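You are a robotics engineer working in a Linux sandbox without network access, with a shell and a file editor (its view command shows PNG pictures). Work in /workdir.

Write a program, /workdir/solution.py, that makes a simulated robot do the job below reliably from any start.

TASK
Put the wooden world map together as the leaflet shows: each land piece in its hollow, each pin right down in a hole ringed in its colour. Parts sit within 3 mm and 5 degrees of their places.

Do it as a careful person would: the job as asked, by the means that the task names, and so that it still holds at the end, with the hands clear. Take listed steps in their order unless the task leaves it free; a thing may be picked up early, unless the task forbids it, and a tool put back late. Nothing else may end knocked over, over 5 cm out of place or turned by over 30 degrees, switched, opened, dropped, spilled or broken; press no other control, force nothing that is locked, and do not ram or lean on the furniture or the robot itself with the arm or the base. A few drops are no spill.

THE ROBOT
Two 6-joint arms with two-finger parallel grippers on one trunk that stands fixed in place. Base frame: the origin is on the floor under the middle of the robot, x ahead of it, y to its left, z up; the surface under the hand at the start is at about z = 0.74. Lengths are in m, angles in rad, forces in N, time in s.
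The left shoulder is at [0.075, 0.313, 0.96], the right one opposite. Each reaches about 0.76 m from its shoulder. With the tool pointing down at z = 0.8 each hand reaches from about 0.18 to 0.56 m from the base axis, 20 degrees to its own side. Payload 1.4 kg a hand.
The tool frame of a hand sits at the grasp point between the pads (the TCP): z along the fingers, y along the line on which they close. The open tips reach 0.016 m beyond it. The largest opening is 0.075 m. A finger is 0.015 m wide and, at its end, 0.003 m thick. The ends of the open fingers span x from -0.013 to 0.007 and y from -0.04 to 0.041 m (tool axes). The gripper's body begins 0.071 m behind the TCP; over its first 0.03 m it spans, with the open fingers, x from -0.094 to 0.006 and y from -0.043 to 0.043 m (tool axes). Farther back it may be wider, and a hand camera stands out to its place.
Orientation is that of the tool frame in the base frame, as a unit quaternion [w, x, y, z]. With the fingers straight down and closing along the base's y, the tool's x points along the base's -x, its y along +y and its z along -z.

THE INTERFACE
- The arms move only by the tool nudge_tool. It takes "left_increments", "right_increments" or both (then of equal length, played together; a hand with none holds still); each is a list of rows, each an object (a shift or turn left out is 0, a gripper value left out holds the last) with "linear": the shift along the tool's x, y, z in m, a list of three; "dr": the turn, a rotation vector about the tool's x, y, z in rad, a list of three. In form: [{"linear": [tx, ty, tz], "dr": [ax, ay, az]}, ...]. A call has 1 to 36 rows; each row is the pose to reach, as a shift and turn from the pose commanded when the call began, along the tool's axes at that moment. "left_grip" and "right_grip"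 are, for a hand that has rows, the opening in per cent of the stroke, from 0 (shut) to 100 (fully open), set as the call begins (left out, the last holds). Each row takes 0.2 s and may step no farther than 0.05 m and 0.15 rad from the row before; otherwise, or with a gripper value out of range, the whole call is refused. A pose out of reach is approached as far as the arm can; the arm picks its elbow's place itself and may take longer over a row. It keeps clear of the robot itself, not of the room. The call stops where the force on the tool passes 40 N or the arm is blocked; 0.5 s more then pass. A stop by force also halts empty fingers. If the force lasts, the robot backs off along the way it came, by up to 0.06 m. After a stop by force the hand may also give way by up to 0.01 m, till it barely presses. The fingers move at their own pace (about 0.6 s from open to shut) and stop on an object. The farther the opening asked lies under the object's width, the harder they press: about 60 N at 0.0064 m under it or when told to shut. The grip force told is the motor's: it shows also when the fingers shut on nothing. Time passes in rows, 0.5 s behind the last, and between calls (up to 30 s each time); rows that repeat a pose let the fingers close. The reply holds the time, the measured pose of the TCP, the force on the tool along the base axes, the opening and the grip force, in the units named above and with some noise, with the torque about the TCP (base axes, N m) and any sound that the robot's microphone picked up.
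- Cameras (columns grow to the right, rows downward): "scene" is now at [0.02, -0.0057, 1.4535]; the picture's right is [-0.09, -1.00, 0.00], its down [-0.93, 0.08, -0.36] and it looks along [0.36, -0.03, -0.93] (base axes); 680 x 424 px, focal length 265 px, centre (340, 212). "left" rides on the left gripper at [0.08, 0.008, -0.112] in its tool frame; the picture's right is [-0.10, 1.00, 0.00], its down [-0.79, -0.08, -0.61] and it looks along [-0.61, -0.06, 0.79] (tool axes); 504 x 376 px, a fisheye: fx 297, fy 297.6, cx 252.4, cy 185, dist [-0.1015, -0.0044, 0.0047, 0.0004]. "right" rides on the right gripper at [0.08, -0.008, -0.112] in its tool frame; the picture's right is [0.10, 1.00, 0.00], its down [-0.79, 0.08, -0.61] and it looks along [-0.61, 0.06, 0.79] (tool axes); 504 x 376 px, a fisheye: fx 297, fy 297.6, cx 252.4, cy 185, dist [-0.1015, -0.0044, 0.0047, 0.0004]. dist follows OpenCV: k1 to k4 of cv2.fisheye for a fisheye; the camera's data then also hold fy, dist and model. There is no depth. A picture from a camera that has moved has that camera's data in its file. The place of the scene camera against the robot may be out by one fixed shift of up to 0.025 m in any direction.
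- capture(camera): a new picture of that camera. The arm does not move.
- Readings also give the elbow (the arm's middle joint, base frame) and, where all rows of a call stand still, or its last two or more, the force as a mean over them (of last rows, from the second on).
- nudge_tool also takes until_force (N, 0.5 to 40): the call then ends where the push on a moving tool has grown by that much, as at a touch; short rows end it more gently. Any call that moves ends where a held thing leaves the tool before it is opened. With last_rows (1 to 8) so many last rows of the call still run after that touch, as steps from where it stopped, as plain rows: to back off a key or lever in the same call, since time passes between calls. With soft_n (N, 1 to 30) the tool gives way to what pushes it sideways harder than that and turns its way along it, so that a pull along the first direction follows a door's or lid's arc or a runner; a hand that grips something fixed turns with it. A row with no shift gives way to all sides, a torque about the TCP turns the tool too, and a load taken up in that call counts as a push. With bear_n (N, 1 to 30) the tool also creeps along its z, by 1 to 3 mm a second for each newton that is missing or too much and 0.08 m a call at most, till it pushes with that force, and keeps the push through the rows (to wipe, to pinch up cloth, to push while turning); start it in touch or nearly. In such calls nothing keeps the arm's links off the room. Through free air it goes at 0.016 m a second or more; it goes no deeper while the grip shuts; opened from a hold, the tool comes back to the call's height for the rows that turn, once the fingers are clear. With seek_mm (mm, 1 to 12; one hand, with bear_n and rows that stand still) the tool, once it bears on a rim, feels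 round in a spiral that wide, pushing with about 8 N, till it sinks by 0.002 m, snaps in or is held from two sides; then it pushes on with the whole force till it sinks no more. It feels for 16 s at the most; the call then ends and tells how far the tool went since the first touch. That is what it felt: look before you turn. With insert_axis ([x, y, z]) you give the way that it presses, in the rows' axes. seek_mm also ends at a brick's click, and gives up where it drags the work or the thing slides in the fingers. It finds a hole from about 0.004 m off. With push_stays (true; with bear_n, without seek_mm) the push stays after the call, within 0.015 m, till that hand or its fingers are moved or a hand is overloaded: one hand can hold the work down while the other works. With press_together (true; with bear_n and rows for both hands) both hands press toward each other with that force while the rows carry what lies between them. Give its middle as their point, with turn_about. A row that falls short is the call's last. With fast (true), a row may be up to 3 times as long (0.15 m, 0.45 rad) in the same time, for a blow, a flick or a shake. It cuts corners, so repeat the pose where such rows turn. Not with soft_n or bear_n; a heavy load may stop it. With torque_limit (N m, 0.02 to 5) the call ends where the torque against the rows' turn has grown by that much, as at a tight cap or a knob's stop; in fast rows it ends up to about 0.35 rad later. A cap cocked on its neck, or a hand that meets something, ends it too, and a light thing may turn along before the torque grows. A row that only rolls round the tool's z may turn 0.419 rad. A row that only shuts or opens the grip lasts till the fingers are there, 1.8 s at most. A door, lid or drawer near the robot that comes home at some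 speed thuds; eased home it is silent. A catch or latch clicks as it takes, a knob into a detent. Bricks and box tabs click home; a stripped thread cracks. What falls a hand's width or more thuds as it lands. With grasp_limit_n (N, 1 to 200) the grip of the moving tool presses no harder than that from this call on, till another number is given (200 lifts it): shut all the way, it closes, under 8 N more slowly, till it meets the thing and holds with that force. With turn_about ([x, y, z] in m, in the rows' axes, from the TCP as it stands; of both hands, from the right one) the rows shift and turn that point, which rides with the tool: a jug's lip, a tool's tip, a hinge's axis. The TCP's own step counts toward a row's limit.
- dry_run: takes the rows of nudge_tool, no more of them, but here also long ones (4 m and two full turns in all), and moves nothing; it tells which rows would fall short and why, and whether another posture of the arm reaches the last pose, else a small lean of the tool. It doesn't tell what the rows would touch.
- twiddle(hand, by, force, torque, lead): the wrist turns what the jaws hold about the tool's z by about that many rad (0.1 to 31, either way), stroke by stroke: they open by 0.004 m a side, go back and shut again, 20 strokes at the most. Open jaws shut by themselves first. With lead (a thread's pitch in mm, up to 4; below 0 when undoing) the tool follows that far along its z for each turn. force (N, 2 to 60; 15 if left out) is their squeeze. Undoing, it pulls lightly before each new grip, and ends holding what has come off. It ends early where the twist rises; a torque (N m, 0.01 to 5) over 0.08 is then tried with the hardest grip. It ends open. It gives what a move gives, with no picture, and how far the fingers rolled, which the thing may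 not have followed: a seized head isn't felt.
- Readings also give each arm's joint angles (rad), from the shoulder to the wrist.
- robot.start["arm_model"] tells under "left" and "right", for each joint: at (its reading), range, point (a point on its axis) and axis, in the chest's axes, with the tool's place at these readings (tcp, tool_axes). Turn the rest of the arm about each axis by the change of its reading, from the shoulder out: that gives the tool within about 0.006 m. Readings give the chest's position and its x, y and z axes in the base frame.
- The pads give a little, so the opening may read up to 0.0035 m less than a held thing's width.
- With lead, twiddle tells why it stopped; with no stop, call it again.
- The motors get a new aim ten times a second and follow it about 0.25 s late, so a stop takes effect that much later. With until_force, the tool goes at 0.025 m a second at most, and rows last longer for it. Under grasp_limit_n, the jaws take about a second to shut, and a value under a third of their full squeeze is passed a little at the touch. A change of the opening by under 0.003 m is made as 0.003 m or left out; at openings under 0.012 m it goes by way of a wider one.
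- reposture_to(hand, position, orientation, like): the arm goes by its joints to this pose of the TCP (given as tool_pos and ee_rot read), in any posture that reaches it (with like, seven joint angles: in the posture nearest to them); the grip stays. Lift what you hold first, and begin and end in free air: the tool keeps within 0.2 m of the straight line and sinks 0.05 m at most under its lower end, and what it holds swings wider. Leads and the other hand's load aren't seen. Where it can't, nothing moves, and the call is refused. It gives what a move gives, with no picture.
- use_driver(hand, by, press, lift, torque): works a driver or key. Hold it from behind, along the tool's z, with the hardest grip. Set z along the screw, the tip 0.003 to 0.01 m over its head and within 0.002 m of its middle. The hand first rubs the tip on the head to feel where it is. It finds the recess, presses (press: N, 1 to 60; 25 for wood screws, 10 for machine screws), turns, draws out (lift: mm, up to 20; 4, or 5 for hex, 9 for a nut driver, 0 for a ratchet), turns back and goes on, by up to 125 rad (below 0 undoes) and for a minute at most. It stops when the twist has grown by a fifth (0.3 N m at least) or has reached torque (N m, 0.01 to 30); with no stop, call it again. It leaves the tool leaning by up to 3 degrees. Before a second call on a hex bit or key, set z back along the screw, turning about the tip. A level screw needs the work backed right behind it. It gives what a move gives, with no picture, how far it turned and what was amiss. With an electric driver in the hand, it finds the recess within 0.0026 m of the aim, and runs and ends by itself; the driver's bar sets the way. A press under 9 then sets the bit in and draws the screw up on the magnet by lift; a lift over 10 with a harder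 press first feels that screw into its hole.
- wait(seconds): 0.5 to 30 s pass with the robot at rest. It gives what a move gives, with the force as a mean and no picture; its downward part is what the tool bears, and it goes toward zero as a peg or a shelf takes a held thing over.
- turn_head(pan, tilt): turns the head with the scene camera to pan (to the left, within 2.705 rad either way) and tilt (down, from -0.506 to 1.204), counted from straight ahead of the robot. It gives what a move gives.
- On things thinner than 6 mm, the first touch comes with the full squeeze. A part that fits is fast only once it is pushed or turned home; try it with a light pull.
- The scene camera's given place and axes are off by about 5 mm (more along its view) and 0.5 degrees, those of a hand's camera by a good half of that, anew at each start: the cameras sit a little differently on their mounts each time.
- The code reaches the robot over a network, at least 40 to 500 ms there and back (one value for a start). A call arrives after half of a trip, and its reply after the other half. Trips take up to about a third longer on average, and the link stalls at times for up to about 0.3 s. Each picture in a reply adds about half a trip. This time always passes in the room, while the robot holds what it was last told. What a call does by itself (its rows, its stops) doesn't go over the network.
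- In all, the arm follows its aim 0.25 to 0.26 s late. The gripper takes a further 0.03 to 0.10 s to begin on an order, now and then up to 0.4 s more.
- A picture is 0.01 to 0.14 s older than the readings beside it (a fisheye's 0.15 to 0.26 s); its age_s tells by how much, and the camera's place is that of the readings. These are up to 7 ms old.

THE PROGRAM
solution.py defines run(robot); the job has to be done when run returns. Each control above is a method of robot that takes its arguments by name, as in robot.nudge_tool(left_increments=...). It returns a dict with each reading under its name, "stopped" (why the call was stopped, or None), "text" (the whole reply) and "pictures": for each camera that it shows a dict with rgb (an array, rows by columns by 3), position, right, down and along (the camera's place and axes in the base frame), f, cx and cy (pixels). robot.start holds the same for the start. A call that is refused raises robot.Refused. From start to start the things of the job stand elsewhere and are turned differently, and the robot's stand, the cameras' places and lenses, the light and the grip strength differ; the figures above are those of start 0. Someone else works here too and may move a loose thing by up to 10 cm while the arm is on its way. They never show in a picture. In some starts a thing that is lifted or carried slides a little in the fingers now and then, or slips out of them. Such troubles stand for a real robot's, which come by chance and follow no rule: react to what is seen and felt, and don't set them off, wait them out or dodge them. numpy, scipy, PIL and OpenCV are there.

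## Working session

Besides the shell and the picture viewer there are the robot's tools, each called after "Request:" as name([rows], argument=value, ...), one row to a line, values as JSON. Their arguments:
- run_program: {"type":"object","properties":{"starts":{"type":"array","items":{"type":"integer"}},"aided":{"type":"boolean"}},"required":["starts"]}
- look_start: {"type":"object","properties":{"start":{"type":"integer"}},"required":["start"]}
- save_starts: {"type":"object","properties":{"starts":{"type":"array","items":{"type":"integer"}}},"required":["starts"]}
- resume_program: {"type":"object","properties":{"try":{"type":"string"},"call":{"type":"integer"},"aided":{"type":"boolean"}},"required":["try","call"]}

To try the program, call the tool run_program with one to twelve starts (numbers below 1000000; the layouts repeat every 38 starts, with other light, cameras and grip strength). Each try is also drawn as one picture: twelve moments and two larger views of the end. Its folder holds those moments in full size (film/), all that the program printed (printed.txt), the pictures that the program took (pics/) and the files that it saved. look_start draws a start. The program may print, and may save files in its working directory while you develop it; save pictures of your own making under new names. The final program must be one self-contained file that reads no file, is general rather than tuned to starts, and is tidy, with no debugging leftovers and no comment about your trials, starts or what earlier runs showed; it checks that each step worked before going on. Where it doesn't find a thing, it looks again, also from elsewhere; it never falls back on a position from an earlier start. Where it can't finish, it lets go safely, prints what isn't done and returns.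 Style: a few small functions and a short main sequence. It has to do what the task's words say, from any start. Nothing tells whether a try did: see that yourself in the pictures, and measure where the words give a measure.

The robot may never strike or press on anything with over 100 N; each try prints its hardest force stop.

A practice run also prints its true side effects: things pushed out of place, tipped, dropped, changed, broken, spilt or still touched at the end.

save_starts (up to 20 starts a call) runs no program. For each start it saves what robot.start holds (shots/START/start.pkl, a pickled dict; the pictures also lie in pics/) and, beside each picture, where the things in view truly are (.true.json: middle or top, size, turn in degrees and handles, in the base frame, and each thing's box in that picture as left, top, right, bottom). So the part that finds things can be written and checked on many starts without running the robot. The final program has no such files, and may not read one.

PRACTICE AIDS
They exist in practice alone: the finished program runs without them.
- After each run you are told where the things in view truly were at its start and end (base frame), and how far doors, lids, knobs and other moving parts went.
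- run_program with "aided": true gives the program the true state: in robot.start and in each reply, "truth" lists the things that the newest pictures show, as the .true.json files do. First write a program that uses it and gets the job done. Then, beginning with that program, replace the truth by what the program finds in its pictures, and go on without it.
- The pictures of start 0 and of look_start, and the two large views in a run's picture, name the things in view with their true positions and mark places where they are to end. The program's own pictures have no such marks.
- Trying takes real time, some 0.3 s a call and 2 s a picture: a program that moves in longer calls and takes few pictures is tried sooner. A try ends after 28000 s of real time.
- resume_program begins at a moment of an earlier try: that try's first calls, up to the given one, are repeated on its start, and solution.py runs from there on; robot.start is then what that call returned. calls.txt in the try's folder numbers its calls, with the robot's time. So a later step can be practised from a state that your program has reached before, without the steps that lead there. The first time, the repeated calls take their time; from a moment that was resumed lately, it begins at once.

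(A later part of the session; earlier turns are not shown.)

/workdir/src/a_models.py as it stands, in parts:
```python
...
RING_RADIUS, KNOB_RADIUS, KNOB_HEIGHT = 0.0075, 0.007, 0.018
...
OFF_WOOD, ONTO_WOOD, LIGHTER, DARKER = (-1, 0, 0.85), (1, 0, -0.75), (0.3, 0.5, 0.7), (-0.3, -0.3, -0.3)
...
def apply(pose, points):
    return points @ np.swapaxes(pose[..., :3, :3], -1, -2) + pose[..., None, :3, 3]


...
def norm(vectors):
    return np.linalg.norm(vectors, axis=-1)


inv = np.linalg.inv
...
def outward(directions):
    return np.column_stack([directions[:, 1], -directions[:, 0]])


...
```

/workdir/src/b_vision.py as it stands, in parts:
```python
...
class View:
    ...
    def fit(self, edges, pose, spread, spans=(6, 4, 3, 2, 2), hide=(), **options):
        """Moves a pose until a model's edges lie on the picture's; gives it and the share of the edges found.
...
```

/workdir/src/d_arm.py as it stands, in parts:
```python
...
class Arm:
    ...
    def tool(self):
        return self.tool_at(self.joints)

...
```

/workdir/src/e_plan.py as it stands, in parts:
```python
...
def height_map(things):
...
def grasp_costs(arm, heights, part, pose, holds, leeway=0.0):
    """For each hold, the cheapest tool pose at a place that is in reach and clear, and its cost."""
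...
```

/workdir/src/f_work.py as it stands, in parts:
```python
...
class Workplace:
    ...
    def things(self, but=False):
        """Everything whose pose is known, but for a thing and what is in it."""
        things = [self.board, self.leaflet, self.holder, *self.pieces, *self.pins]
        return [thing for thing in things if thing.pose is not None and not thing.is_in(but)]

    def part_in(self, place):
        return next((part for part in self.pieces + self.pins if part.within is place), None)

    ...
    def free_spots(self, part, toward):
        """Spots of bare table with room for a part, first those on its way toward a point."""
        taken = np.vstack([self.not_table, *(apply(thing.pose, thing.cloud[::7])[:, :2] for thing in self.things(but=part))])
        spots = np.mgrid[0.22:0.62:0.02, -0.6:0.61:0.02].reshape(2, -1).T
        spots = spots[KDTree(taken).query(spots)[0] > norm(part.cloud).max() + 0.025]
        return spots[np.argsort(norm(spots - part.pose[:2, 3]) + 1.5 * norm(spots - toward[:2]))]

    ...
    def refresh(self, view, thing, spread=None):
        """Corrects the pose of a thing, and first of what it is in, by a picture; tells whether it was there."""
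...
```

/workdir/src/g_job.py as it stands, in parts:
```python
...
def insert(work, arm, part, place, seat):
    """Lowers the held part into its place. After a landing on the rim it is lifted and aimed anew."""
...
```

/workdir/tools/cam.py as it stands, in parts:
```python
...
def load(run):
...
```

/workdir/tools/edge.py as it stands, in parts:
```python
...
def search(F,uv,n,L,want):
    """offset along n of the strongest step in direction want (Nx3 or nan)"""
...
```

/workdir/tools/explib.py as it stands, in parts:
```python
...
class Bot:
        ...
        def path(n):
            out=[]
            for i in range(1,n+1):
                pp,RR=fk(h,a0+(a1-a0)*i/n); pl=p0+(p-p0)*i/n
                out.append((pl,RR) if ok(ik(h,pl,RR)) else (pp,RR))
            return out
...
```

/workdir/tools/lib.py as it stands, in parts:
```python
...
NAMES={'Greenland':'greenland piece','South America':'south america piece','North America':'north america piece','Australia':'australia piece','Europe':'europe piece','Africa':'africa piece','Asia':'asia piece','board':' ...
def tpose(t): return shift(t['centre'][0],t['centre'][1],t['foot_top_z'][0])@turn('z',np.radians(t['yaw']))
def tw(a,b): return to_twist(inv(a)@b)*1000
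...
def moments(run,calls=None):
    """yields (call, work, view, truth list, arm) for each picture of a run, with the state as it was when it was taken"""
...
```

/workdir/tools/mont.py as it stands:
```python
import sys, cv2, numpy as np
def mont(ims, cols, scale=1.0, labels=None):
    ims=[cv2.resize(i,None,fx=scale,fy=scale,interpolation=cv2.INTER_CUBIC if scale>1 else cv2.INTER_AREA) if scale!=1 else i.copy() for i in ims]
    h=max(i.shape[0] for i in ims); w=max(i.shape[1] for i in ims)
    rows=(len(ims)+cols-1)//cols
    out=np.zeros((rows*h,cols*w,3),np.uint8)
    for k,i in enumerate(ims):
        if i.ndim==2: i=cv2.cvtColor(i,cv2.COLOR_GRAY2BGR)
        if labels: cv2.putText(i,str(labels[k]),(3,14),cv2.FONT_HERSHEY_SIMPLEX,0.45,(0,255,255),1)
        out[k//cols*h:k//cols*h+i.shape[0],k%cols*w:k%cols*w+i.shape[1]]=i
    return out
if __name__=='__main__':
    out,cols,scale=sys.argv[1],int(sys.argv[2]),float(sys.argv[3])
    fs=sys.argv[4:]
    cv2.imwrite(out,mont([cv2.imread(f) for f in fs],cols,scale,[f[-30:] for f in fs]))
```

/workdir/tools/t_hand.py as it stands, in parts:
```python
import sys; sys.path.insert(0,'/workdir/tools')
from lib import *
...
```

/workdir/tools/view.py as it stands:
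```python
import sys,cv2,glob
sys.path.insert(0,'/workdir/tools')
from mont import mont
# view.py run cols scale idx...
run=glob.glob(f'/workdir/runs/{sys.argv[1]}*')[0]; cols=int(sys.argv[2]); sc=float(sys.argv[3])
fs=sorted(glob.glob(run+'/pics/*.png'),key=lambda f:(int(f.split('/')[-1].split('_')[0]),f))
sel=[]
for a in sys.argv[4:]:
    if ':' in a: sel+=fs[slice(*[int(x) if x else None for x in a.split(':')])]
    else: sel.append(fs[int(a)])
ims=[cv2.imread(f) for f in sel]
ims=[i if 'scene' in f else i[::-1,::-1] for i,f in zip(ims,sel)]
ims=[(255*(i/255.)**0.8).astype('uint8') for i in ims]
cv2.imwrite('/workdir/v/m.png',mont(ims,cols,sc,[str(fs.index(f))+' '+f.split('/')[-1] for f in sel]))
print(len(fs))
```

View /workdir/v/m.png

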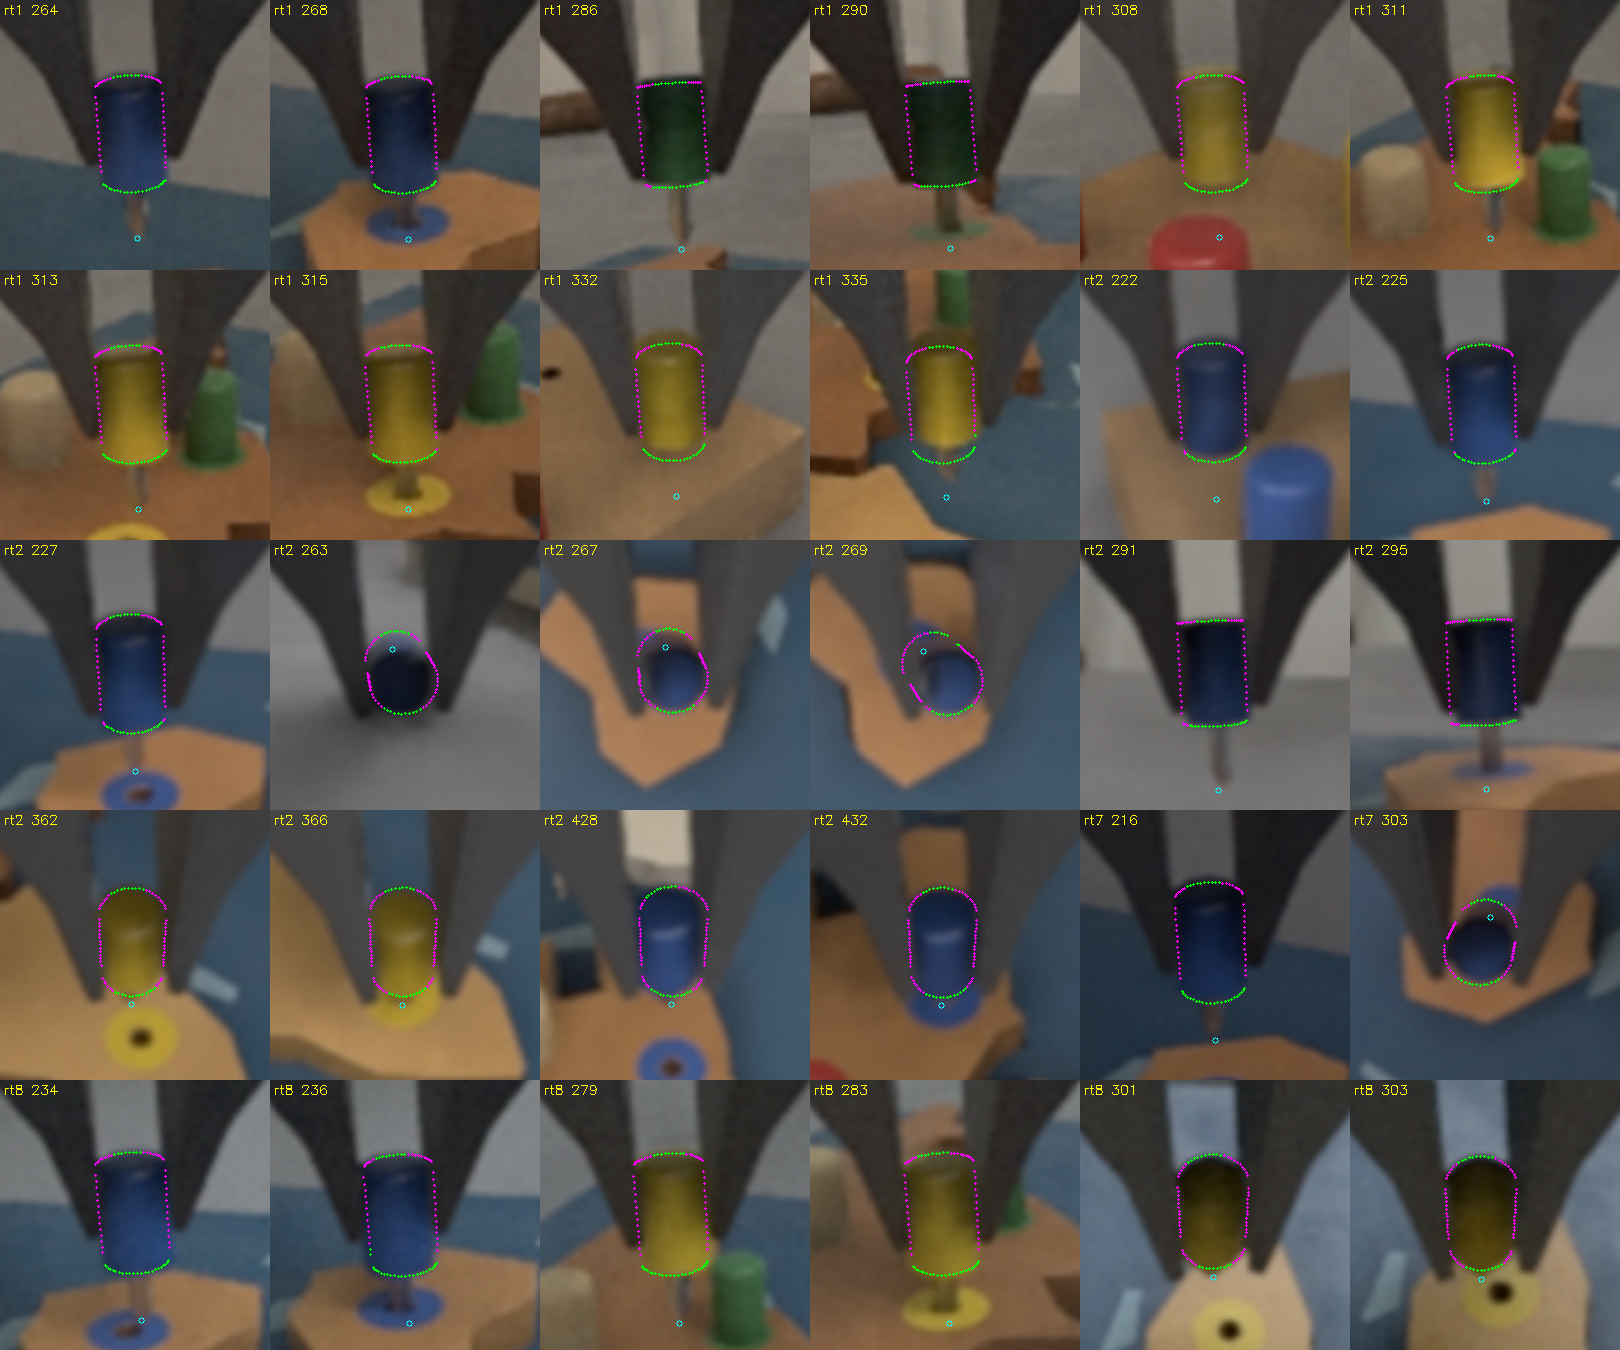

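```bash
cd /workdir && for s in 1 2 8; do grep "INSERT.*pin\|CHECK.*pin\|PUSHED" runs/017_start$s/printed.txt | awk '{ $1=$1; print }' | sed 's/\] \[[^]]*\] \[/] F[/' | cut -c1-130 | head -44; echo; done
```

```text
[266 p103 t471] INSERT blue pin [ 1.61 1.3 15.36] F[0.8 0.7 0.1] T[0.312, -0.257] [0.772, 0.803] t1
[268 p104 t474] INSERT blue pin [ 1.43 -2.18 7.45] F[-1.1 1.2 4.8] T[0.313, -0.26] [0.764, 0.795] t0
[269 p104 t481] PUSHED [ 3.74 194.52 120.66 310.55 11.99 0.73] [-0.8, -1.1, 25.9]
[271 p105 t485] INSERT blue pin [ 0.6 -1.99 -1.17] F[ 2.1 -3.4 4. ] T[0.312, -0.261] [0.756, 0.786] t0
[275 p106 t490] CHECK blue pin [-0.12 -0.06 -0.93] [ 0.1 -1.19 2620.59] T[0.312, -0.26] [0.756, 0.786] t0
[288 p111 t512] INSERT green pin [ 0.6 0.5 16.6] F[-0.5 1.3 0. ] T[0.395, -0.238] [0.773, 0.803] t1
[290 p112 t515] INSERT green pin [ 1.27 -1.74 8.51] F[-2.3 4.3 5. ] T[0.396, -0.241] [0.765, 0.795] t1
[291 p112 t524] PUSHED [0. 0. 0. 0. 0. 0.] [-7.8, 11.5, 9.7]
[293 p113 t525] INSERT green pin [ 1.25 -2.31 -0.4 ] F[-1.8 3.5 3.5] T[0.395, -0.241] [0.756, 0.786] t0
[297 p114 t530] CHECK green pin [0.09 0.04 0.09] [ -0.79 -1.13 2793.97] T[0.395, -0.241] [0.756, 0.786] t1
[313 p119 t553] INSERT yellow pin [-1.08 -2.75 18.99] F[-0.5 -0.5 0.4] T[0.393, -0.204] [0.774, 0.805] t4
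[315 p120 t557] INSERT yellow pin [ 5.83 -8.65 1.71] F[-0.5 1.1 6.5] T[0.394, -0.202] [0.764, 0.795] t4
[316 p120 t564] PUSHED [ 2.44 181.19 131.83 333.42 17.73 -2.62] [0.8, -3.7, 24.3]
[318 p121 t567] INSERT yellow pin [ 4.38 -7.62 -8.23] F[-2.6 2.3 2. ] T[0.394, -0.201] [0.756, 0.787] t3
[322 p122 t572] CHECK yellow pin [0.22 0.13 0.88] [ -1.19 0.93 2941.84] T[0.394, -0.201] [0.756, 0.787] t4
[337 p127 t598] INSERT yellow pin [-15.32 39.74 0.25] F[-0.4 0.4 -0.1] T[0.318, -0.091] [0.764, 0.797] t33
[339 p128 t602] INSERT yellow pin [-17.87 39.57 -8.57] F[ 0.3 -1.9 4. ] T[0.315, -0.091] [0.755, 0.788] t34
[340 p128 t605] PUSHED [ -16.69 119.59 99.83 -113.06 -117.81 35.45] [0.9, 2.5, 17.4]
[342 p129 t606] INSERT yellow pin [-11.07 29.84 -19.12] F[ 0. -0.3 1.1] T[0.319, -0.095] [0.752, 0.779] t67

[293 p106 t560] INSERT blue pin [-1.74 -1.22 17.11] F[ 0.4 -0.5 1.3] T[0.337, -0.188] [0.773, 0.804] t2
[295 p107 t564] INSERT blue pin [ 1.75 -0.58 8.62] F[-2.3 4.9 7. ] T[0.34, -0.187] [0.764, 0.795] t6
[296 p107 t573] PUSHED [0. 0. 0. 0. 0. 0.] [-4.1, 8.4, 8.4]
[298 p108 t574] INSERT blue pin [ 0.37 -0.19 -0.18] F[-2. 5.4 7.5] T[0.34, -0.187] [0.756, 0.787] t4
[302 p109 t580] CHECK blue pin [0.08 0.02 0.54] [ -0.52 -0.33 510.49] T[0.339, -0.186] [0.756, 0.787] t3
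[316 p114 t603] INSERT green pin [ 1.89 -0.14 14.13] F[-1.1 1.3 -0.6] T[0.42, -0.153] [0.771, 0.801] t1
[318 p115 t607] INSERT green pin [ 1.37 -1.36 7.01] F[-0.2 -0.5 5.4] T[0.42, -0.155] [0.764, 0.794] t0
[319 p115 t613] PUSHED [ 1.49 174.57 128.71 177.3 17.86 -1.63] [0.4, -1.2, 27.1]
[321 p116 t616] INSERT green pin [ 0.52 -0.99 -1.62] F[-1.5 1.9 5.9] T[0.42, -0.155] [0.756, 0.786] t0
[325 p117 t621] CHECK green pin [ 0.06 0.03 -0.31] [ -0.25 -0.23 2445.57] T[0.419, -0.155] [0.756, 0.786] t0
[340 p122 t644] INSERT yellow pin [ 2.64 1.01 12.16] F[-0.4 -0.1 0.5] T[0.414, -0.115] [0.77, 0.8] t1
[342 p123 t647] INSERT yellow pin [ 0.22 -0.92 6.82] F[0.5 0.3 7.1] T[0.412, -0.116] [0.764, 0.794] t0
[343 p123 t652] PUSHED [ 0.6 167.19 113.1 69.7 5.36 1.23] [0.2, 0.2, 26.6]
[345 p124 t655] INSERT yellow pin [ 0.07 -0.16 -1.9 ] F[ 1. -1.1 3.7] T[0.412, -0.116] [0.756, 0.786] t1
[349 p125 t661] CHECK yellow pin [0.03 0.01 0.08] [ 0.42 -0.75 2618.57] T[0.412, -0.116] [0.756, 0.786] t1
[364 p130 t682] INSERT yellow pin [ 2.76 -0.39 15.81] F[0.5 0.3 0.3] T[0.349, -0.059] [0.771, 0.802] t1
[366 p131 t686] INSERT yellow pin [-0.08 0.38 8.49] F[ 1.4 -1.4 7.3] T[0.347, -0.058] [0.764, 0.794] t1
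[367 p131 t689] PUSHED [ 0.69 145.94 83.33 -129.15 -8.72 -2.24] [-0.1, 1.6, 28.1]
[369 p132 t691] INSERT yellow pin [-0.31 0.89 -0.51] F[-1.8 3.2 1.1] T[0.346, -0.058] [0.756, 0.786] t0
[373 p133 t697] CHECK yellow pin [-0.01 0. -0.91] [ -0.02 -1.54 -2263.83] T[0.347, -0.058] [0.756, 0.786] t0
[386 p138 t717] INSERT red pin [ 1.34 -0.91 13.8 ] F[ 0.8 -0.5 0.7] T[0.451, -0.068] [0.77, 0.801] t1
[388 p139 t721] INSERT red pin [ 0.5 -0.21 7.26] F[-1.1 1.2 6.4] T[0.45, -0.068] [0.764, 0.794] t0
[389 p139 t726] PUSHED [ 1.75 163.93 117.29 61.51 4.08 0.23] [1.3, -1.9, 27.8]
[391 p140 t728] INSERT red pin [-0.4 -0.03 -1.24] F[-1.2 1.7 2.4] T[0.449, -0.068] [0.756, 0.786] t0
[395 p141 t734] CHECK red pin [-0.13 -0.12 -0.39] [ 0.18 -0.54 2625.78] T[0.449, -0.068] [0.756, 0.786] t1
[407 p146 t752] INSERT green pin [ 1.67 -1.83 16.21] F[-1. 1. 1.] T[0.35, 0.04] [0.773, 0.803] t1
[409 p147 t756] INSERT green pin [ 0.12 -0.35 7.05] F[ 0.2 -0.8 6.2] T[0.348, 0.042] [0.764, 0.794] t1
[410 p147 t758] PUSHED [ 3.27 120.66 70.96 -128.21 -9.1 -0.62] [-1.1, 1.2, 27.2]
[412 p148 t760] INSERT green pin [-0.27 -0.12 -1.87] F[-0.6 0.8 1.8] T[0.349, 0.041] [0.756, 0.786] t1
[416 p149 t766] CHECK green pin [-0.15 -0.1 -1.04] [ 0.01 -0.1 3133.01] T[0.349, 0.041] [0.756, 0.786] t1
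[430 p154 t786] INSERT blue pin [ 1.83 -0.34 15.79] F[-0.4 1. 0.2] T[0.421, 0.078] [0.774, 0.804] t1
[432 p155 t790] INSERT blue pin [ 1.34 -0.67 5.17] F[ 0.1 -0.1 4.9] T[0.42, 0.078] [0.763, 0.793] t1
[433 p155 t793] PUSHED [ -0.15 128.14 77.49 -126.74 -12.23 -3.89] [-1.8, 0.6, 28.0]
[435 p156 t794] INSERT blue pin [ 0.14 -0.22 -2.35] F[ 0. -1.4 2.3] T[0.42, 0.077] [0.757, 0.787] t1
[439 p157 t800] CHECK blue pin [-0.06 -0.01 -1.67] [ -0.44 0.06 2613.42] T[0.42, 0.077] [0.756, 0.786] t1
[454 p162 t820] INSERT red pin [ 1.45 -1.52 17.15] F[-0.3 -0.2 0.4] T[0.421, 0.108] [0.774, 0.804] t0
[456 p163 t824] INSERT red pin [ 0.25 -0.41 7.22] F[-0.1 -0.2 5.9] T[0.42, 0.109] [0.764, 0.794] t0
[457 p163 t826] PUSHED [ 0.44 127.49 71.68 -127.35 2.21 0.02] [-0.3, 0.6, 28.3]
[459 p164 t828] INSERT red pin [-0.17 -0.09 -1.69] F[1.1 0.5 1.7] T[0.42, 0.109] [0.756, 0.786] t0
[463 p165 t834] CHECK red pin [ 0.02 0.03 -0.6 ] [ 0.48 -0.5 -2443.25] T[0.42, 0.109] [0.756, 0.786] t0
[467 p167 t839] CHECK green pin [ 0.04 0.08 -1.25] [ -0.97 0.76 3132.99] T[0.349, 0.041] [0.756, 0.786] t1
[469 p168 t842] CHECK blue pin [ 0.01 0.05 -1.48] [ -1.51 0.69 2613.4 ] T[0.42, 0.077] [0.756, 0.786] t1
[469 p168 t842] CHECK red pin [-0.02 0.04 -1.39] [ 0.19 -0.04 -2443.26] T[0.42, 0.109] [0.756, 0.786] t0
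[472 p169 t855] CHECK blue pin [ 0.17 -0.42 0.13] [ -0.22 2.79 510.49] T[0.339, -0.186] [0.756, 0.787] t2

[234 p91 t428] INSERT blue pin [-3.24 -1.03 14.39] F[ 0.1 -0.8 -1.9] T[0.341, -0.258] [0.771, 0.801] t1
[236 p92 t432] INSERT blue pin [ 0.8 -2.2 7.46] F[ 2. -3. 3.3] T[0.344, -0.259] [0.764, 0.795] t0
[237 p92 t439] PUSHED [ 0.56 202.06 126. 307.1 -6.15 1.33] [-0.9, 0.7, 26.3]
[239 p93 t442] INSERT blue pin [ 0.54 -1.02 -0.99] F[-2.4 4.3 1.3] T[0.345, -0.258] [0.756, 0.786] t1
[243 p94 t448] CHECK blue pin [-0.08 -0.04 -0.38] [ -0.1 -0.65 2089.06] T[0.345, -0.258] [0.756, 0.786] t1
[257 p99 t470] INSERT green pin [-0.37 -1.19 17.83] F[ 0.2 -0.1 0.6] T[0.42, -0.219] [0.774, 0.804] t1
[259 p100 t474] INSERT green pin [ 1.38 -1.72 8.48] F[-3. 2.4 4.5] T[0.422, -0.221] [0.765, 0.795] t0
[260 p100 t482] PUSHED [0. 0. 0. 0. 0. 0.] [-11.4, 15.7, 16.3]
[262 p101 t483] INSERT green pin [ 1.96 -1.55 -0.34] F[-1.9 2.3 2.2] T[0.423, -0.22] [0.756, 0.786] t0
[266 p102 t489] CHECK green pin [0.15 0.07 0.01] [ -0.13 -1.12 2270.88] T[0.422, -0.22] [0.756, 0.786] t2
[281 p107 t510] INSERT yellow pin [ 1.88 -2.79 20.93] F[-0.1 0.7 0. ] T[0.413, -0.184] [0.777, 0.807] t1
[283 p108 t513] INSERT yellow pin [ 0.34 -0.68 7.76] F[-1.7 3.1 4.9] T[0.411, -0.182] [0.765, 0.795] t1
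[284 p108 t520] PUSHED [ -1.84 190.35 129.6 299.18 -12.92 3.76] [-0.6, 1.8, 25.1]
[286 p109 t523] INSERT yellow pin [ 6.54 -3.92 -7.26] F[-2.3 2.2 2.1] T[0.411, -0.181] [0.756, 0.786] t1
[290 p110 t529] CHECK yellow pin [-0.07 -0.07 -0.07] [ 1.43 -2.21 2435.53] T[0.411, -0.181] [0.756, 0.786] t1
```

```bash
cd /workdir && sed -n '195,352p' runs/017_start7/printed.txt | grep -v "candidate\|refresh board" | cut -c1-150; python tools/view.py 017_start7 6 0.55 86:110
```

```text
   [216 p85 t410] SETBACK the blue pin is not to be seen in the fingers
   [227 p86 t444]   streaks [13.51  0.02]
   [227 p86 t444] plan blue pin right to spot on the table [ 0.57 -0.32] cost 6.43 hold 44 lean 0.45
   [229 p87 t448]   refresh blue pin 0.99 [-2.13 -2.84  0.49 -0.7   0.36  0.  ]
   [230 p87 t449] at [-2.35 -0.73 -3.81 11.57 -1.34  2.37] [0.4 0.7 0.2]
   [231 p88 t449]   refresh blue pin 0.99 [ 0.22 -1.83  0.37  4.21  0.51  0.  ]
   [232 p88 t451] at [-5.15 -0.48 -7.08  7.19 -5.23 -1.61] [-0.6 -1.2  5.1]
   [234 p89 t452]   refresh blue pin 0.97 [ -0.02   0.96  -0.01 -11.87   1.47   0.02]
   [235 p89 t453] at [ 1.04  0.57 -0.49  2.45 -0.06  0.7 ] [-0.6 -0.2  0.5]
   [236 p89 t455] width 30.0 17.0
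   [237 p89 t456] SETBACK the fingers missed the blue pin
   [240 p90 t462]   streaks [2.28 0.  ]
   [240 p90 t462] plan blue pin right to spot on the table [ 0.57 -0.32] cost 6.43 hold 44 lean 0.45
   [242 p91 t465]   refresh blue pin 0.99 [ -1.49  -4.98   0.28 -25.68   0.65   0.  ]
   [243 p91 t467] at [-1.36 -0.2  -2.23  8.84 -4.34 -3.37] [ 1.2  0.7 -0.3]
   [244 p92 t467]   refresh blue pin 0.97 [-0.53 -2.08  0.25 -1.45  0.72  0.  ]
   [245 p92 t468] at [-5.15 -0.68 -6.99  6.46 -6.   -1.4 ] [-3.3 -1.3  2.4]
   [247 p93 t470]   refresh blue pin 1.00 [-0.02  0.41 -0.49  3.95  1.05  0.02]
   [248 p93 t471] at [-0.92  0.43 -0.69  2.15 -1.46 -2.  ] [3.2 1.2 0.5]
   [249 p93 t473] width 30.0 17.6
   [250 p93 t474] SETBACK the fingers missed the blue pin
   [253 p94 t480]   streaks [ 0.   22.53]
   [253 p94 t480] plan blue pin right to spot on the table [ 0.57 -0.32] cost 6.41 hold 44 lean 0.45
   [255 p95 t484]   refresh blue pin 0.99 [-3.41 -4.45  1.38 -3.58  0.81  0.01]
   [256 p95 t485] at [-3.16  0.31 -2.24  2.49 -4.43 -2.66] [-0.6  0.8  0.2]
   [257 p96 t485]   refresh blue pin 1.00 [ 1.69 -0.36 -0.17 11.05  0.75  0.  ]
   [258 p96 t487] at [-5.85  0.   -6.88 -1.43 -5.6  -4.5 ] [0.1 0.7 4.6]
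   [260 p97 t488]   refresh blue pin 0.97 [ -0.02   0.25  -0.31 -18.66   0.99   0.03]
   [264 p97 t492] at [ 0.65  0.05 -0.06 -2.46  0.31  1.09] [-1.1  0.6 -0.3]
   [265 p97 t494] width 30.0 29.1
   [266 p98 t494]   refresh blue pin 1.00 [-0.    0.6  -0.46 14.59 -0.12  0.01]
   [269 p99 t502]   refresh blue pin 1.00 [ 0.09 -0.04  0.09  0.54 -0.29 -0.  ]
   [275 p100 t515]   streaks [1.92 4.65]
   [277 p101 t518]   streaks [1.26 1.37]
   [280 p102 t526] survey [('board', [0.364, -0.061]), ('leafl', [0.635, 0.005]), ('pin h', [0.558, 0.24]), ('Green', [0.452, -0.008]), ('South', [0.3
   [282 p103 t535]   streaks [1.6  4.26]
   [284 p104 t538]   streaks [1.72 3.74]
   [286 p105 t541]   streaks [0.8  0.62]
   [288 p106 t545]   streaks [0.92 6.03]
   [288 p106 t545] plan blue pin right to hole in Australia [ 0.3  -0.21] cost 2.00 hold 10 lean 0.78
   [290 p107 t550]   refresh blue pin 1.00 [ 1.49  0.05  0.05 -8.2  -0.65 -0.13]
   [291 p107 t551] at [-2.71  0.4  -1.71  2.65 -6.2  -1.33] [-0.3  0.6  0.9]
   [292 p108 t551]   refresh blue pin 1.00 [ 0.06  0.03  0.23  5.17 -1.08 -0.18]
   [293 p108 t553] at [-8.72 -0.05 -8.53  0.85 -3.59 -5.99] [-6.8  0.4  9.7]
   [295 p109 t554]   refresh blue pin 0.96 [0.02 0.98 8.97 4.59 0.69 0.32]
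   [298 p109 t557] at [ 1.13  0.06  0.19  0.48  1.35 -1.72] [ 0.9  0.1 -0.1]
   [299 p109 t559] width 12.0 10.9
   [300 p110 t559]   refresh blue pin 1.00 [ -0.     0.21  -1.32 -24.88  -0.14  -0.  ]
   [303 p111 t568]   refresh blue pin 0.68 [-0.73  0.37 -0.52 -0.08 -0.17 -0.  ]
   [303 p111 t568]   refresh blue pin 1.00 [ -2.98   2.68   0.04 159.04 166.42   0.35]
   [303 p111 t568] SETBACK the blue pin is not to be seen in the fingers
BUDGET USED UP
112
```

View /workdir/v/m.png

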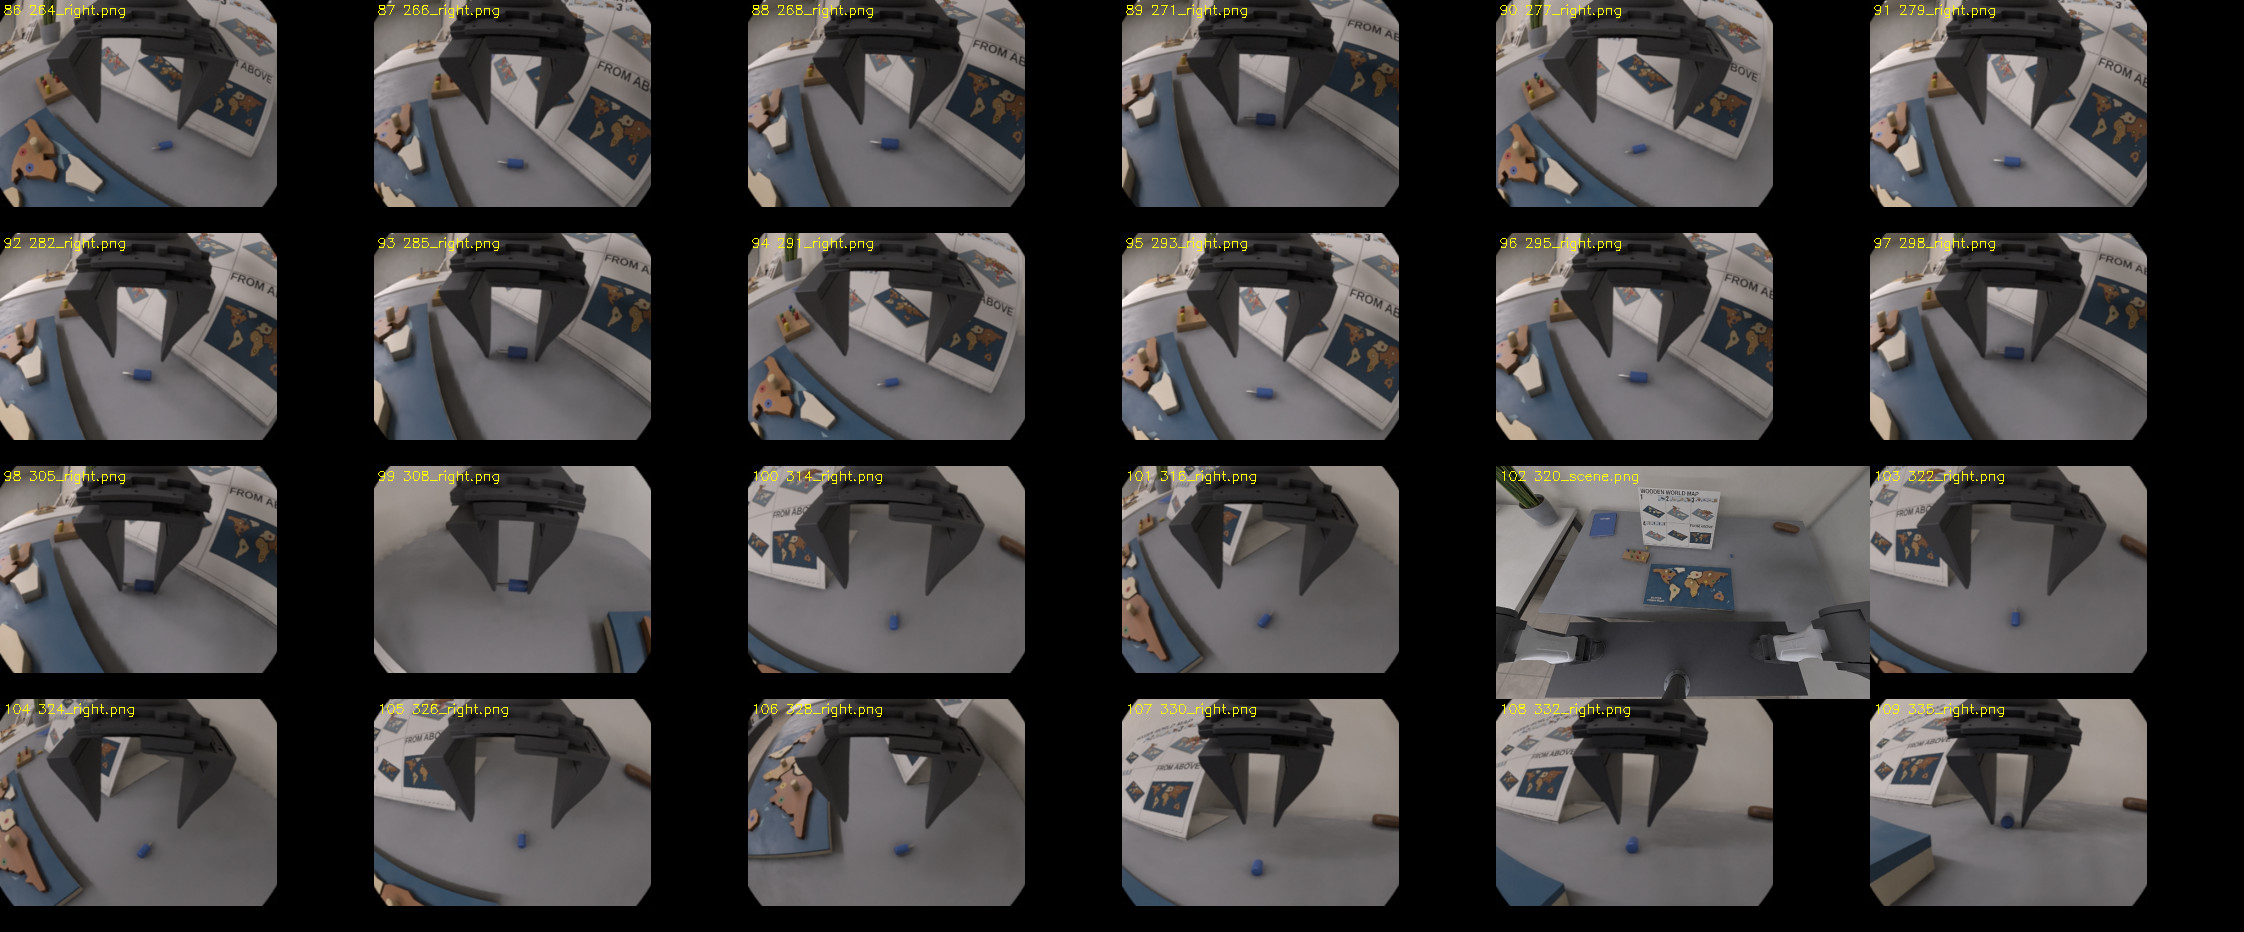

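```bash
cd /workdir && cat > tools/t_z.py <<'E'
import re,glob,sys,collections,numpy as np
d=collections.defaultdict(list)
for f in sorted(sum((glob.glob(f'/workdir/runs/{a}*/printed.txt') for a in sys.argv[1:]),[])):
    per=collections.defaultdict(list)
    for l in open(f):
        m=re.search(r'(INSERT|CHECK) ([A-Za-z ]+) \[([^]]*)\].*T\[.*\] \[([\d.]+), ([\d.]+)\] t(\d+)',l)
        if not m or int(m[6])>1: continue
        n=m[2]; h=.030 if 'pin' in n else .032 if n in('North America','Africa','Asia') else .014
        z=(float(m[4])+float(m[5])-h)/2-(.756 if 'pin' in n else .754)
        per[m[1],n].append(float(m[3].split()[2])-z*1000)
    for k,v in per.items(): d[k].append(round(np.median(v),1))
for k in sorted(d): print(k,[float(x) for x in d[k]])
E
python tools/t_z.py 015 017
```

```text
('CHECK', 'Africa') [-0.5, -0.6, -1.4, 0.6, -0.0]
('CHECK', 'Asia') [-0.4, -0.4, -0.8, -0.4, -0.3]
('CHECK', 'Australia') [-1.4, -1.1, -0.4, -0.9]
('CHECK', 'Europe') [0.1, -0.8, -1.0, 0.0, -0.8]
('CHECK', 'Greenland') [-1.1, 0.8, -0.3, -0.8, 0.0, -0.5]
('CHECK', 'North America') [-0.2, 0.4, 0.4, -0.2, 0.9]
('CHECK', 'South America') [-0.7, -0.3, -0.4, -0.4, -0.2, -1.4]
('CHECK', 'blue pin') [-0.9, -1.6, -0.4]
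('CHECK', 'green pin') [0.1, -1.1]
('CHECK', 'red pin') [-1.0]
('CHECK', 'yellow pin') [-0.8, -0.1]
('INSERT', 'Africa') [-0.8, -0.9, -1.4, 0.7, -0.1]
('INSERT', 'Asia') [-0.9, -1.0, -1.2, -1.1, -1.0]
('INSERT', 'Australia') [-2.5, -1.7, -2.7, -1.8, -1.9]
('INSERT', 'Europe') [-0.4, -0.3, -0.7, -1.7, -0.5]
('INSERT', 'Greenland') [-3.1, -2.5, -2.0, -2.3]
('INSERT', 'North America') [-0.7, 0.2, 0.1, -0.2, 0.6]
('INSERT', 'South America') [-0.3, -1.5, -0.4, -0.8, -0.0, -1.4]
('INSERT', 'blue pin') [-1.1, -2.2, -1.0]
('INSERT', 'green pin') [-0.4, -1.0, -0.3]
('INSERT', 'red pin') [-0.8]
('INSERT', 'yellow pin') [-0.8, -1.2]
```

```bash
cd /workdir && cat > tools/t_inset.py <<'E'
import sys,copy,collections; sys.path.insert(0,'/workdir/tools')
from lib import *
import lib
lib.note=lambda *a:None
data=[]
for r in sorted(sum((glob.glob(f'/workdir/runs/{a}*') for a in sys.argv[1:]),[])):
    r=r.split('/')[-1]; seen=collections.Counter()
    for call,w,v,T,a in moments(r):
        if a is None: continue
        p=w.part_in(a); kind='hand'
        if p is None:
            c=[p for p in w.pieces if p.within is p.hollow and norm(p.pose[:3,3]-a.tool[:3,3])<0.11 and not seen[p.name,'free']]
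            p=c[0] if c else None; kind='free'
        if not isinstance(p,Slab) or seen[p.name,kind]>2: continue
        t=[t for t in T if t['name']==NAMES[p.name]]
        if not t or not w.refresh(v,w.board): continue
        seen[p.name,kind]+=1; t=t[0]; h=p.thick+(KNOB_HEIGHT if p.knob is not None else 0)
        z=(np.mean(t['foot_top_z'])*2+t['centre'][2])/3-h/2-.754
        data.append((p,kind,v,p.pose.copy(),p.hollow.pose.copy(),z))
for inset,foot,top in [(0,0,0),(.15,0,0),(.3,0,0),(0,.5,0),(0,0,.4),(.1,.4,0),(.1,.3,.3)]:
    res=collections.defaultdict(list)
    for p,kind,v,pose,hol,z in data:
        def edges(eye,**k):
            rows=p.edges(eye,**k).copy(); wood=(rows[:,6:]==OFF_WOOD).all(1)
            rows[wood,:2]-=inset/1000*outward(rows[wood,3:5]); rows[wood,2]+=np.where(rows[wood,2]==0,foot,-top)/1000
            return rows
        f,s=v.fit(edges,pose,[.004]*3+[.03]*3,(6,4,3,2,2),foot=kind=='hand' and z>.003)
        res[kind,p.name[:4]].append(((inv(hol)@f)[2,3]-z)*1000)
    print(inset,foot,top)
    for kind in ('hand','free'): print('   ',kind,' '.join('%s %.1f±%.1f'%(k[1],np.mean(x),np.std(x)) for k,x in sorted(res.items()) if k[0]==kind))
E
python tools/t_inset.py 015 017
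```

```text
0 0 0
    hand Afri -0.6±0.8 Asia -1.1±0.2 Aust -2.4±0.5 Euro -0.9±0.5 Gree -1.7±1.9 Nort -0.3±0.5 Sout -1.1±0.5
    free Afri -0.4±0.7 Asia -0.5±0.2 Aust -1.1±0.4 Euro -0.7±0.5 Gree -0.2±0.7 Nort 0.1±0.4 Sout -0.6±0.4
0.15 0 0
    hand Afri -0.1±0.8 Asia -0.8±0.2 Aust -1.7±0.4 Euro -0.3±0.4 Gree -0.8±1.9 Nort 0.1±0.5 Sout -0.6±0.4
    free Afri 0.3±0.6 Asia -0.0±0.1 Aust -0.2±0.6 Euro 0.2±0.6 Gree 0.9±0.8 Nort 0.6±0.4 Sout 0.1±0.4
0.3 0 0
    hand Afri 0.5±0.8 Asia -0.4±0.2 Aust -1.0±0.3 Euro 0.2±0.4 Gree 0.1±1.9 Nort 0.6±0.5 Sout -0.2±0.4
    free Afri 1.0±0.6 Asia 0.4±0.1 Aust 0.8±0.7 Euro 1.0±0.8 Gree 1.9±0.7 Nort 1.2±0.4 Sout 0.9±0.5
0 0.5 0
    hand Afri -0.5±0.8 Asia -1.0±0.2 Aust -1.8±0.4 Euro -0.5±0.5 Gree -1.2±2.0 Nort -0.2±0.5 Sout -0.9±0.4
    free Afri -0.4±0.7 Asia -0.5±0.2 Aust -1.1±0.4 Euro -0.7±0.5 Gree -0.2±0.7 Nort 0.1±0.4 Sout -0.6±0.4
0 0 0.4
    hand Afri -0.3±0.8 Asia -0.8±0.2 Aust -1.8±0.4 Euro -0.6±0.5 Gree -0.8±1.9 Nort 0.1±0.5 Sout -0.9±0.4
    free Afri 0.0±0.6 Asia -0.2±0.2 Aust -0.6±0.3 Euro -0.3±0.4 Gree 0.5±0.8 Nort 0.5±0.4 Sout -0.3±0.3
0.1 0.4 0
    hand Afri -0.2±0.8 Asia -0.8±0.2 Aust -1.5±0.3 Euro -0.2±0.4 Gree -0.7±2.0 Nort 0.1±0.5 Sout -0.7±0.4
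    free Afri 0.1±0.6 Asia -0.2±0.1 Aust -0.5±0.5 Euro -0.1±0.6 Gree 0.5±0.8 Nort 0.4±0.4 Sout -0.1±0.4
0.1 0.3 0.3
    hand Afri 0.1±0.8 Asia -0.6±0.2 Aust -1.2±0.2 Euro -0.1±0.4 Gree -0.2±2.0 Nort 0.4±0.5 Sout -0.6±0.3
    free Afri 0.4±0.6 Asia 0.1±0.2 Aust -0.1±0.4 Euro 0.2±0.5 Gree 1.0±0.7 Nort 0.8±0.4 Sout 0.1±0.4
```

```bash
cd /workdir && cat > /tmp/a.py <<'E'
import sys; sys.path.insert(0,'tools')
from lib import *
start,log=pickle.load(open('runs/017_start2/log.pkl','rb'))
st=pickle.load(open('runs/017_start2/states.pkl','rb'))
for i in range(236,250):
    n,k,o=log[i]
    print(i+1,n,len(k.get('left_increments',[])), np.array(o['left_joint angles']) if 'left_joint angles' in o else '',np.array(o.get('left_tool_pos',[]))*1000,o.get('left_ft_force'), st[i+1]['arms'][0]['aim'] if i+1 in st else '')
for call,w,v,T,a in moments('017_start8',{303}):
    print(len(w.not_table), len(w.free_spots(w.part_in(a),a.tool[:3,3])), a.joints)
for call,w,v,T,a in moments('017_start1',{361}):
    p=[p for p in w.pins if p.pose is not None and p.within is None][0]; print(p.pose, apply(p.pose,p.cloud)[:,2].min(), w.board.pose[2])
    H=height_map(w.things(but=p))
    for arm in w.arms:
        for lee in (0,.001,.002,.003): print(arm.name,lee,np.where(np.isfinite(grasp_costs(arm,H,p,p.pose,p.holds,lee)[1]))[0])
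E
python /tmp/a.py; python tools/view.py 017_start2 4 0.7 91:95; cp v/m.png v/m1.png; python tools/view.py 017_start8 2 1 3 20;  ls runs/017_start8/pics | grep scene.png
```

```text
237 nudge_tool 0 [-1.7  -0.15  0.    1.9   1.29  1.57 -0.  ] [ 33.4 509.4 991.9] [0.4, 1.4, 0.3] 
238 capture 0  [] None [ 1.7  -0.15  1.9   1.3  -0.    0.  ]
239 nudge_tool 0 [-1.7  -0.15  0.    1.9   1.29  1.57 -0.  ] [ 33.4 509.4 991.9] [0.6, 0.7, 0.1] 
240 nudge_tool 0 [-1.7  -0.15  0.    1.9   1.29  1.57 -0.  ] [ 33.4 509.4 991.9] [0.6, 0.7, 0.8] 
241 nudge_tool 33 [ 0.08  0.92  0.    0.9   1.01  1.32 -0.62] [579.1 239.9 879. ] [-4.8, 0.0, -0.7] 
242 nudge_tool 10 [ 0.48  1.15  0.    0.68  0.95  1.25 -0.76] [553.2  14.3 825.5] [-1.8, 0.5, -0.8] 
243 capture 0  [] None [-0.49  1.16  0.67  0.95 -0.32 -0.76]
244 nudge_tool 5 [ 0.45  1.39  0.    0.41  1.17  1.17 -0.94] [536.2  32.9 765. ] [3.7, -1.2, 1.6] 
245 nudge_tool 2 [ 0.45  1.43  0.    0.34  1.22  1.17 -0.95] [536.8  33.6 764.2] [0.9, -0.1, 3.9] 
246 nudge_tool 2 [ 0.45  1.42  0.    0.38  1.2   1.17 -0.95] [535.9  32.7 764.1] [1.8, -0.4, 3.7] 
247 nudge_tool 2 [ 0.45  1.43  0.    0.35  1.21  1.17 -0.95] [536.1  33.4 763.6] [-1.8, 1.1, 4.5] 
248 nudge_tool 15 [ 0.45  1.33  0.    0.36  1.41  1.19 -0.95] [506.2  50.6 810.6] [0.6, -0.2, -0.9] 
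249 nudge_tool 14 [0.55 0.99 0.   0.82 0.99 1.6  0.07] [514.8  21.9 863.6] [2.3, -1.2, 1.0] 
250 capture 0  [] None [-0.55  0.99  0.81  0.99  0.03  0.06]
2492 558 [-1.04  1.07  0.88  1.2  -0.05 -1.72]
[[ 0.12  0.58  0.8   0.33]
 [-0.1   0.81 -0.58 -0.06]
 [-0.99 -0.01  0.16  0.76]
 [ 0.    0.    0.    1.  ]] 0.7545258334967679 [ 0.   -0.    1.    0.74]
left 0 []
left 0.001 []
left 0.002 []
left 0.003 []
right 0 []
right 0.001 []
right 0.002 []
right 0.003 []
173
116
000_scene.png
005_scene.png
054_scene.png
061_scene.png
```

View /workdir/v/m1.png

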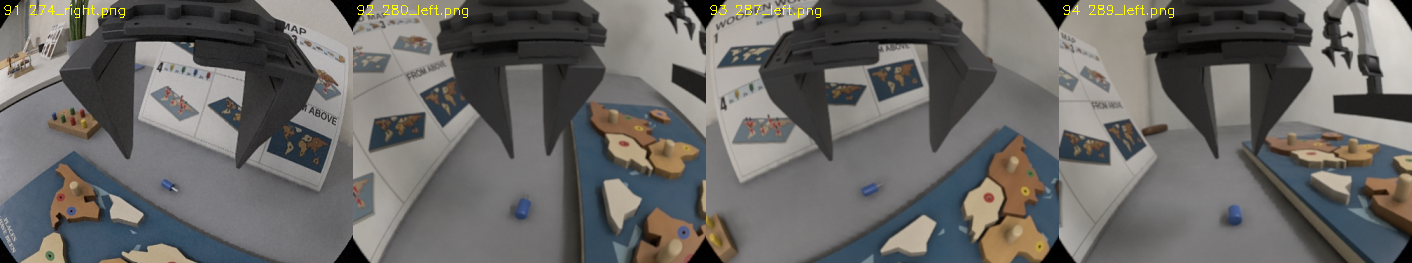

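View /workdir/v/m.png

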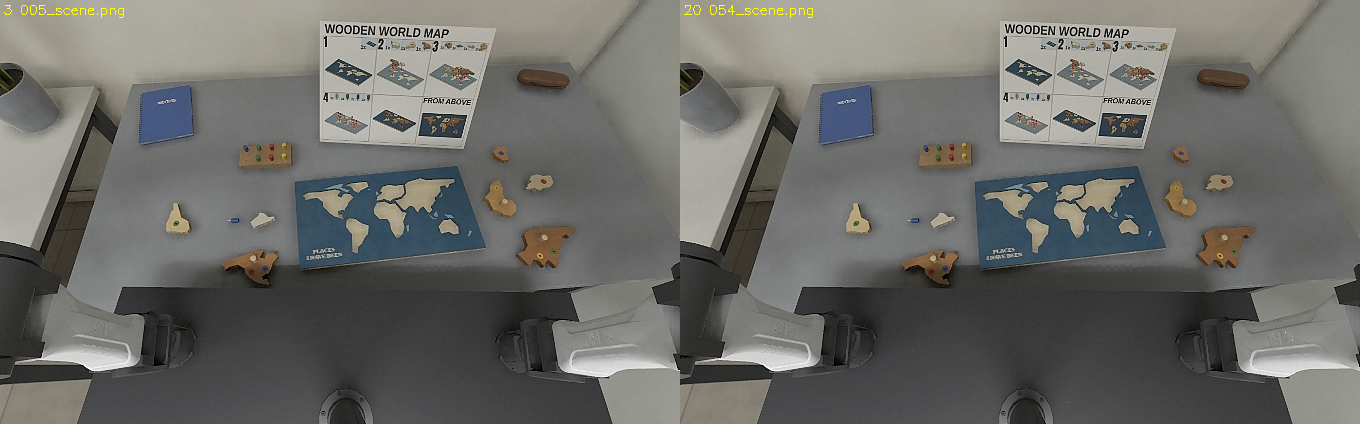

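```bash
cd /workdir && cat > tools/t_xy.py <<'E'
import re,glob,sys,collections,numpy as np
np.set_printoptions(precision=1,suppress=True,linewidth=200)
d=collections.defaultdict(list)
for f in sorted(sum((glob.glob(f'/workdir/runs/{a}*/printed.txt') for a in sys.argv[1:]),[])):
    seen=set(); n_ins=collections.Counter()
    for l in open(f):
        m=re.search(r'(INSERT|CHECK) ([A-Za-z ]+) \[([^]]*)\] \[([^]]*)\]',l)
        if not m or 'pin' in m[2]: continue
        if m[1]=='INSERT': n_ins[m[2]]+=1
        elif m[2] not in seen: seen.add(m[2]); d[m[2]].append([*map(float,m[3].split()[:2]),float(m[4].split()[2]),n_ins[m[2]]-1])
for k,v in d.items():
    v=np.array(v); print(k,len(v),'mean',v.mean(0),'min',v.min(0),'max',v.max(0),'descents',v[:,3].astype(int))
E
python tools/t_xy.py 01; grep "CHECK Europe" runs/01*/printed.txt | cut -c1-140
```

```text
Greenland 6 mean [-0.2 -0.2 -2.1  1.2] min [ -0.8  -1.  -10.3   1. ] max [0.1 0.7 7.9 2. ] descents [1 2 1 1 1 1]
South America 6 mean [-0.2  0.1  2.   1.8] min [-0.7 -0.7 -2.1  1. ] max [0.2 1.  7.1 5. ] descents [1 1 1 1 2 5]
North America 5 mean [-0.5  0.  -0.4  1.6] min [-1.  -1.2 -3.6  1. ] max [0.4 0.6 4.5 3. ] descents [2 3 1 1 1]
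Australia 5 mean [ 0.3 -0.5  5.7  1.2] min [  0.1  -1.6 -19.5   1. ] max [ 0.5  0.1 21.5  2. ] descents [1 2 1 1 1]
Europe 5 mean [ 0.2 -0.2  4.5  5.2] min [-0.1 -1.5  0.4  1. ] max [ 0.4  1.4  7.1 16. ] descents [16  1  6  2  1]
Africa 5 mean [ 0.3 -0.2  2.1  2. ] min [ 0.  -1.1 -0.7  1. ] max [0.7 0.4 6.4 5. ] descents [1 5 2 1 1]
Asia 5 mean [0.8 0.2 2.4 1.6] min [ 0.1 -0.5 -1.1  1. ] max [1.4 0.7 7.6 4. ] descents [1 1 1 1 4]
runs/017_start1/printed.txt:   [209 p82 t379] CHECK Europe [0.08 1.37 0.07] [ 1.65 27.58  5.11] T[0.438, -0.143] [0.754, 0.768] t0
runs/017_start2/printed.txt:   [162 p65 t307] CHECK Europe [ 0.28 -1.49 -1.16] [1.64 0.48 6.97] T[0.45, -0.055] [0.754, 0.768] t0
runs/017_start2/printed.txt:   [474 p170 t858] CHECK Europe [-0.4  -0.51 -0.42] [-15.23  -7.16   6.1 ] T[0.448, -0.053] [0.754, 0.768] t0
runs/017_start3/printed.txt:   [188 p75 t410] CHECK Europe [-0.06  0.32 -0.96] [17.01 -1.09  2.86] T[0.434, -0.18] [0.754, 0.768] t0
runs/017_start7/printed.txt:   [161 p65 t312] CHECK Europe [ 0.37 -0.71  0.03] [16.43 -6.36  7.09] T[0.431, -0.084] [0.754, 0.768] t0
runs/017_start8/printed.txt:   [170 p67 t320] CHECK Europe [ 0.31 -0.34 -0.77] [ 7.63 20.39  0.44] T[0.441, -0.116] [0.754, 0.768] t0
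```

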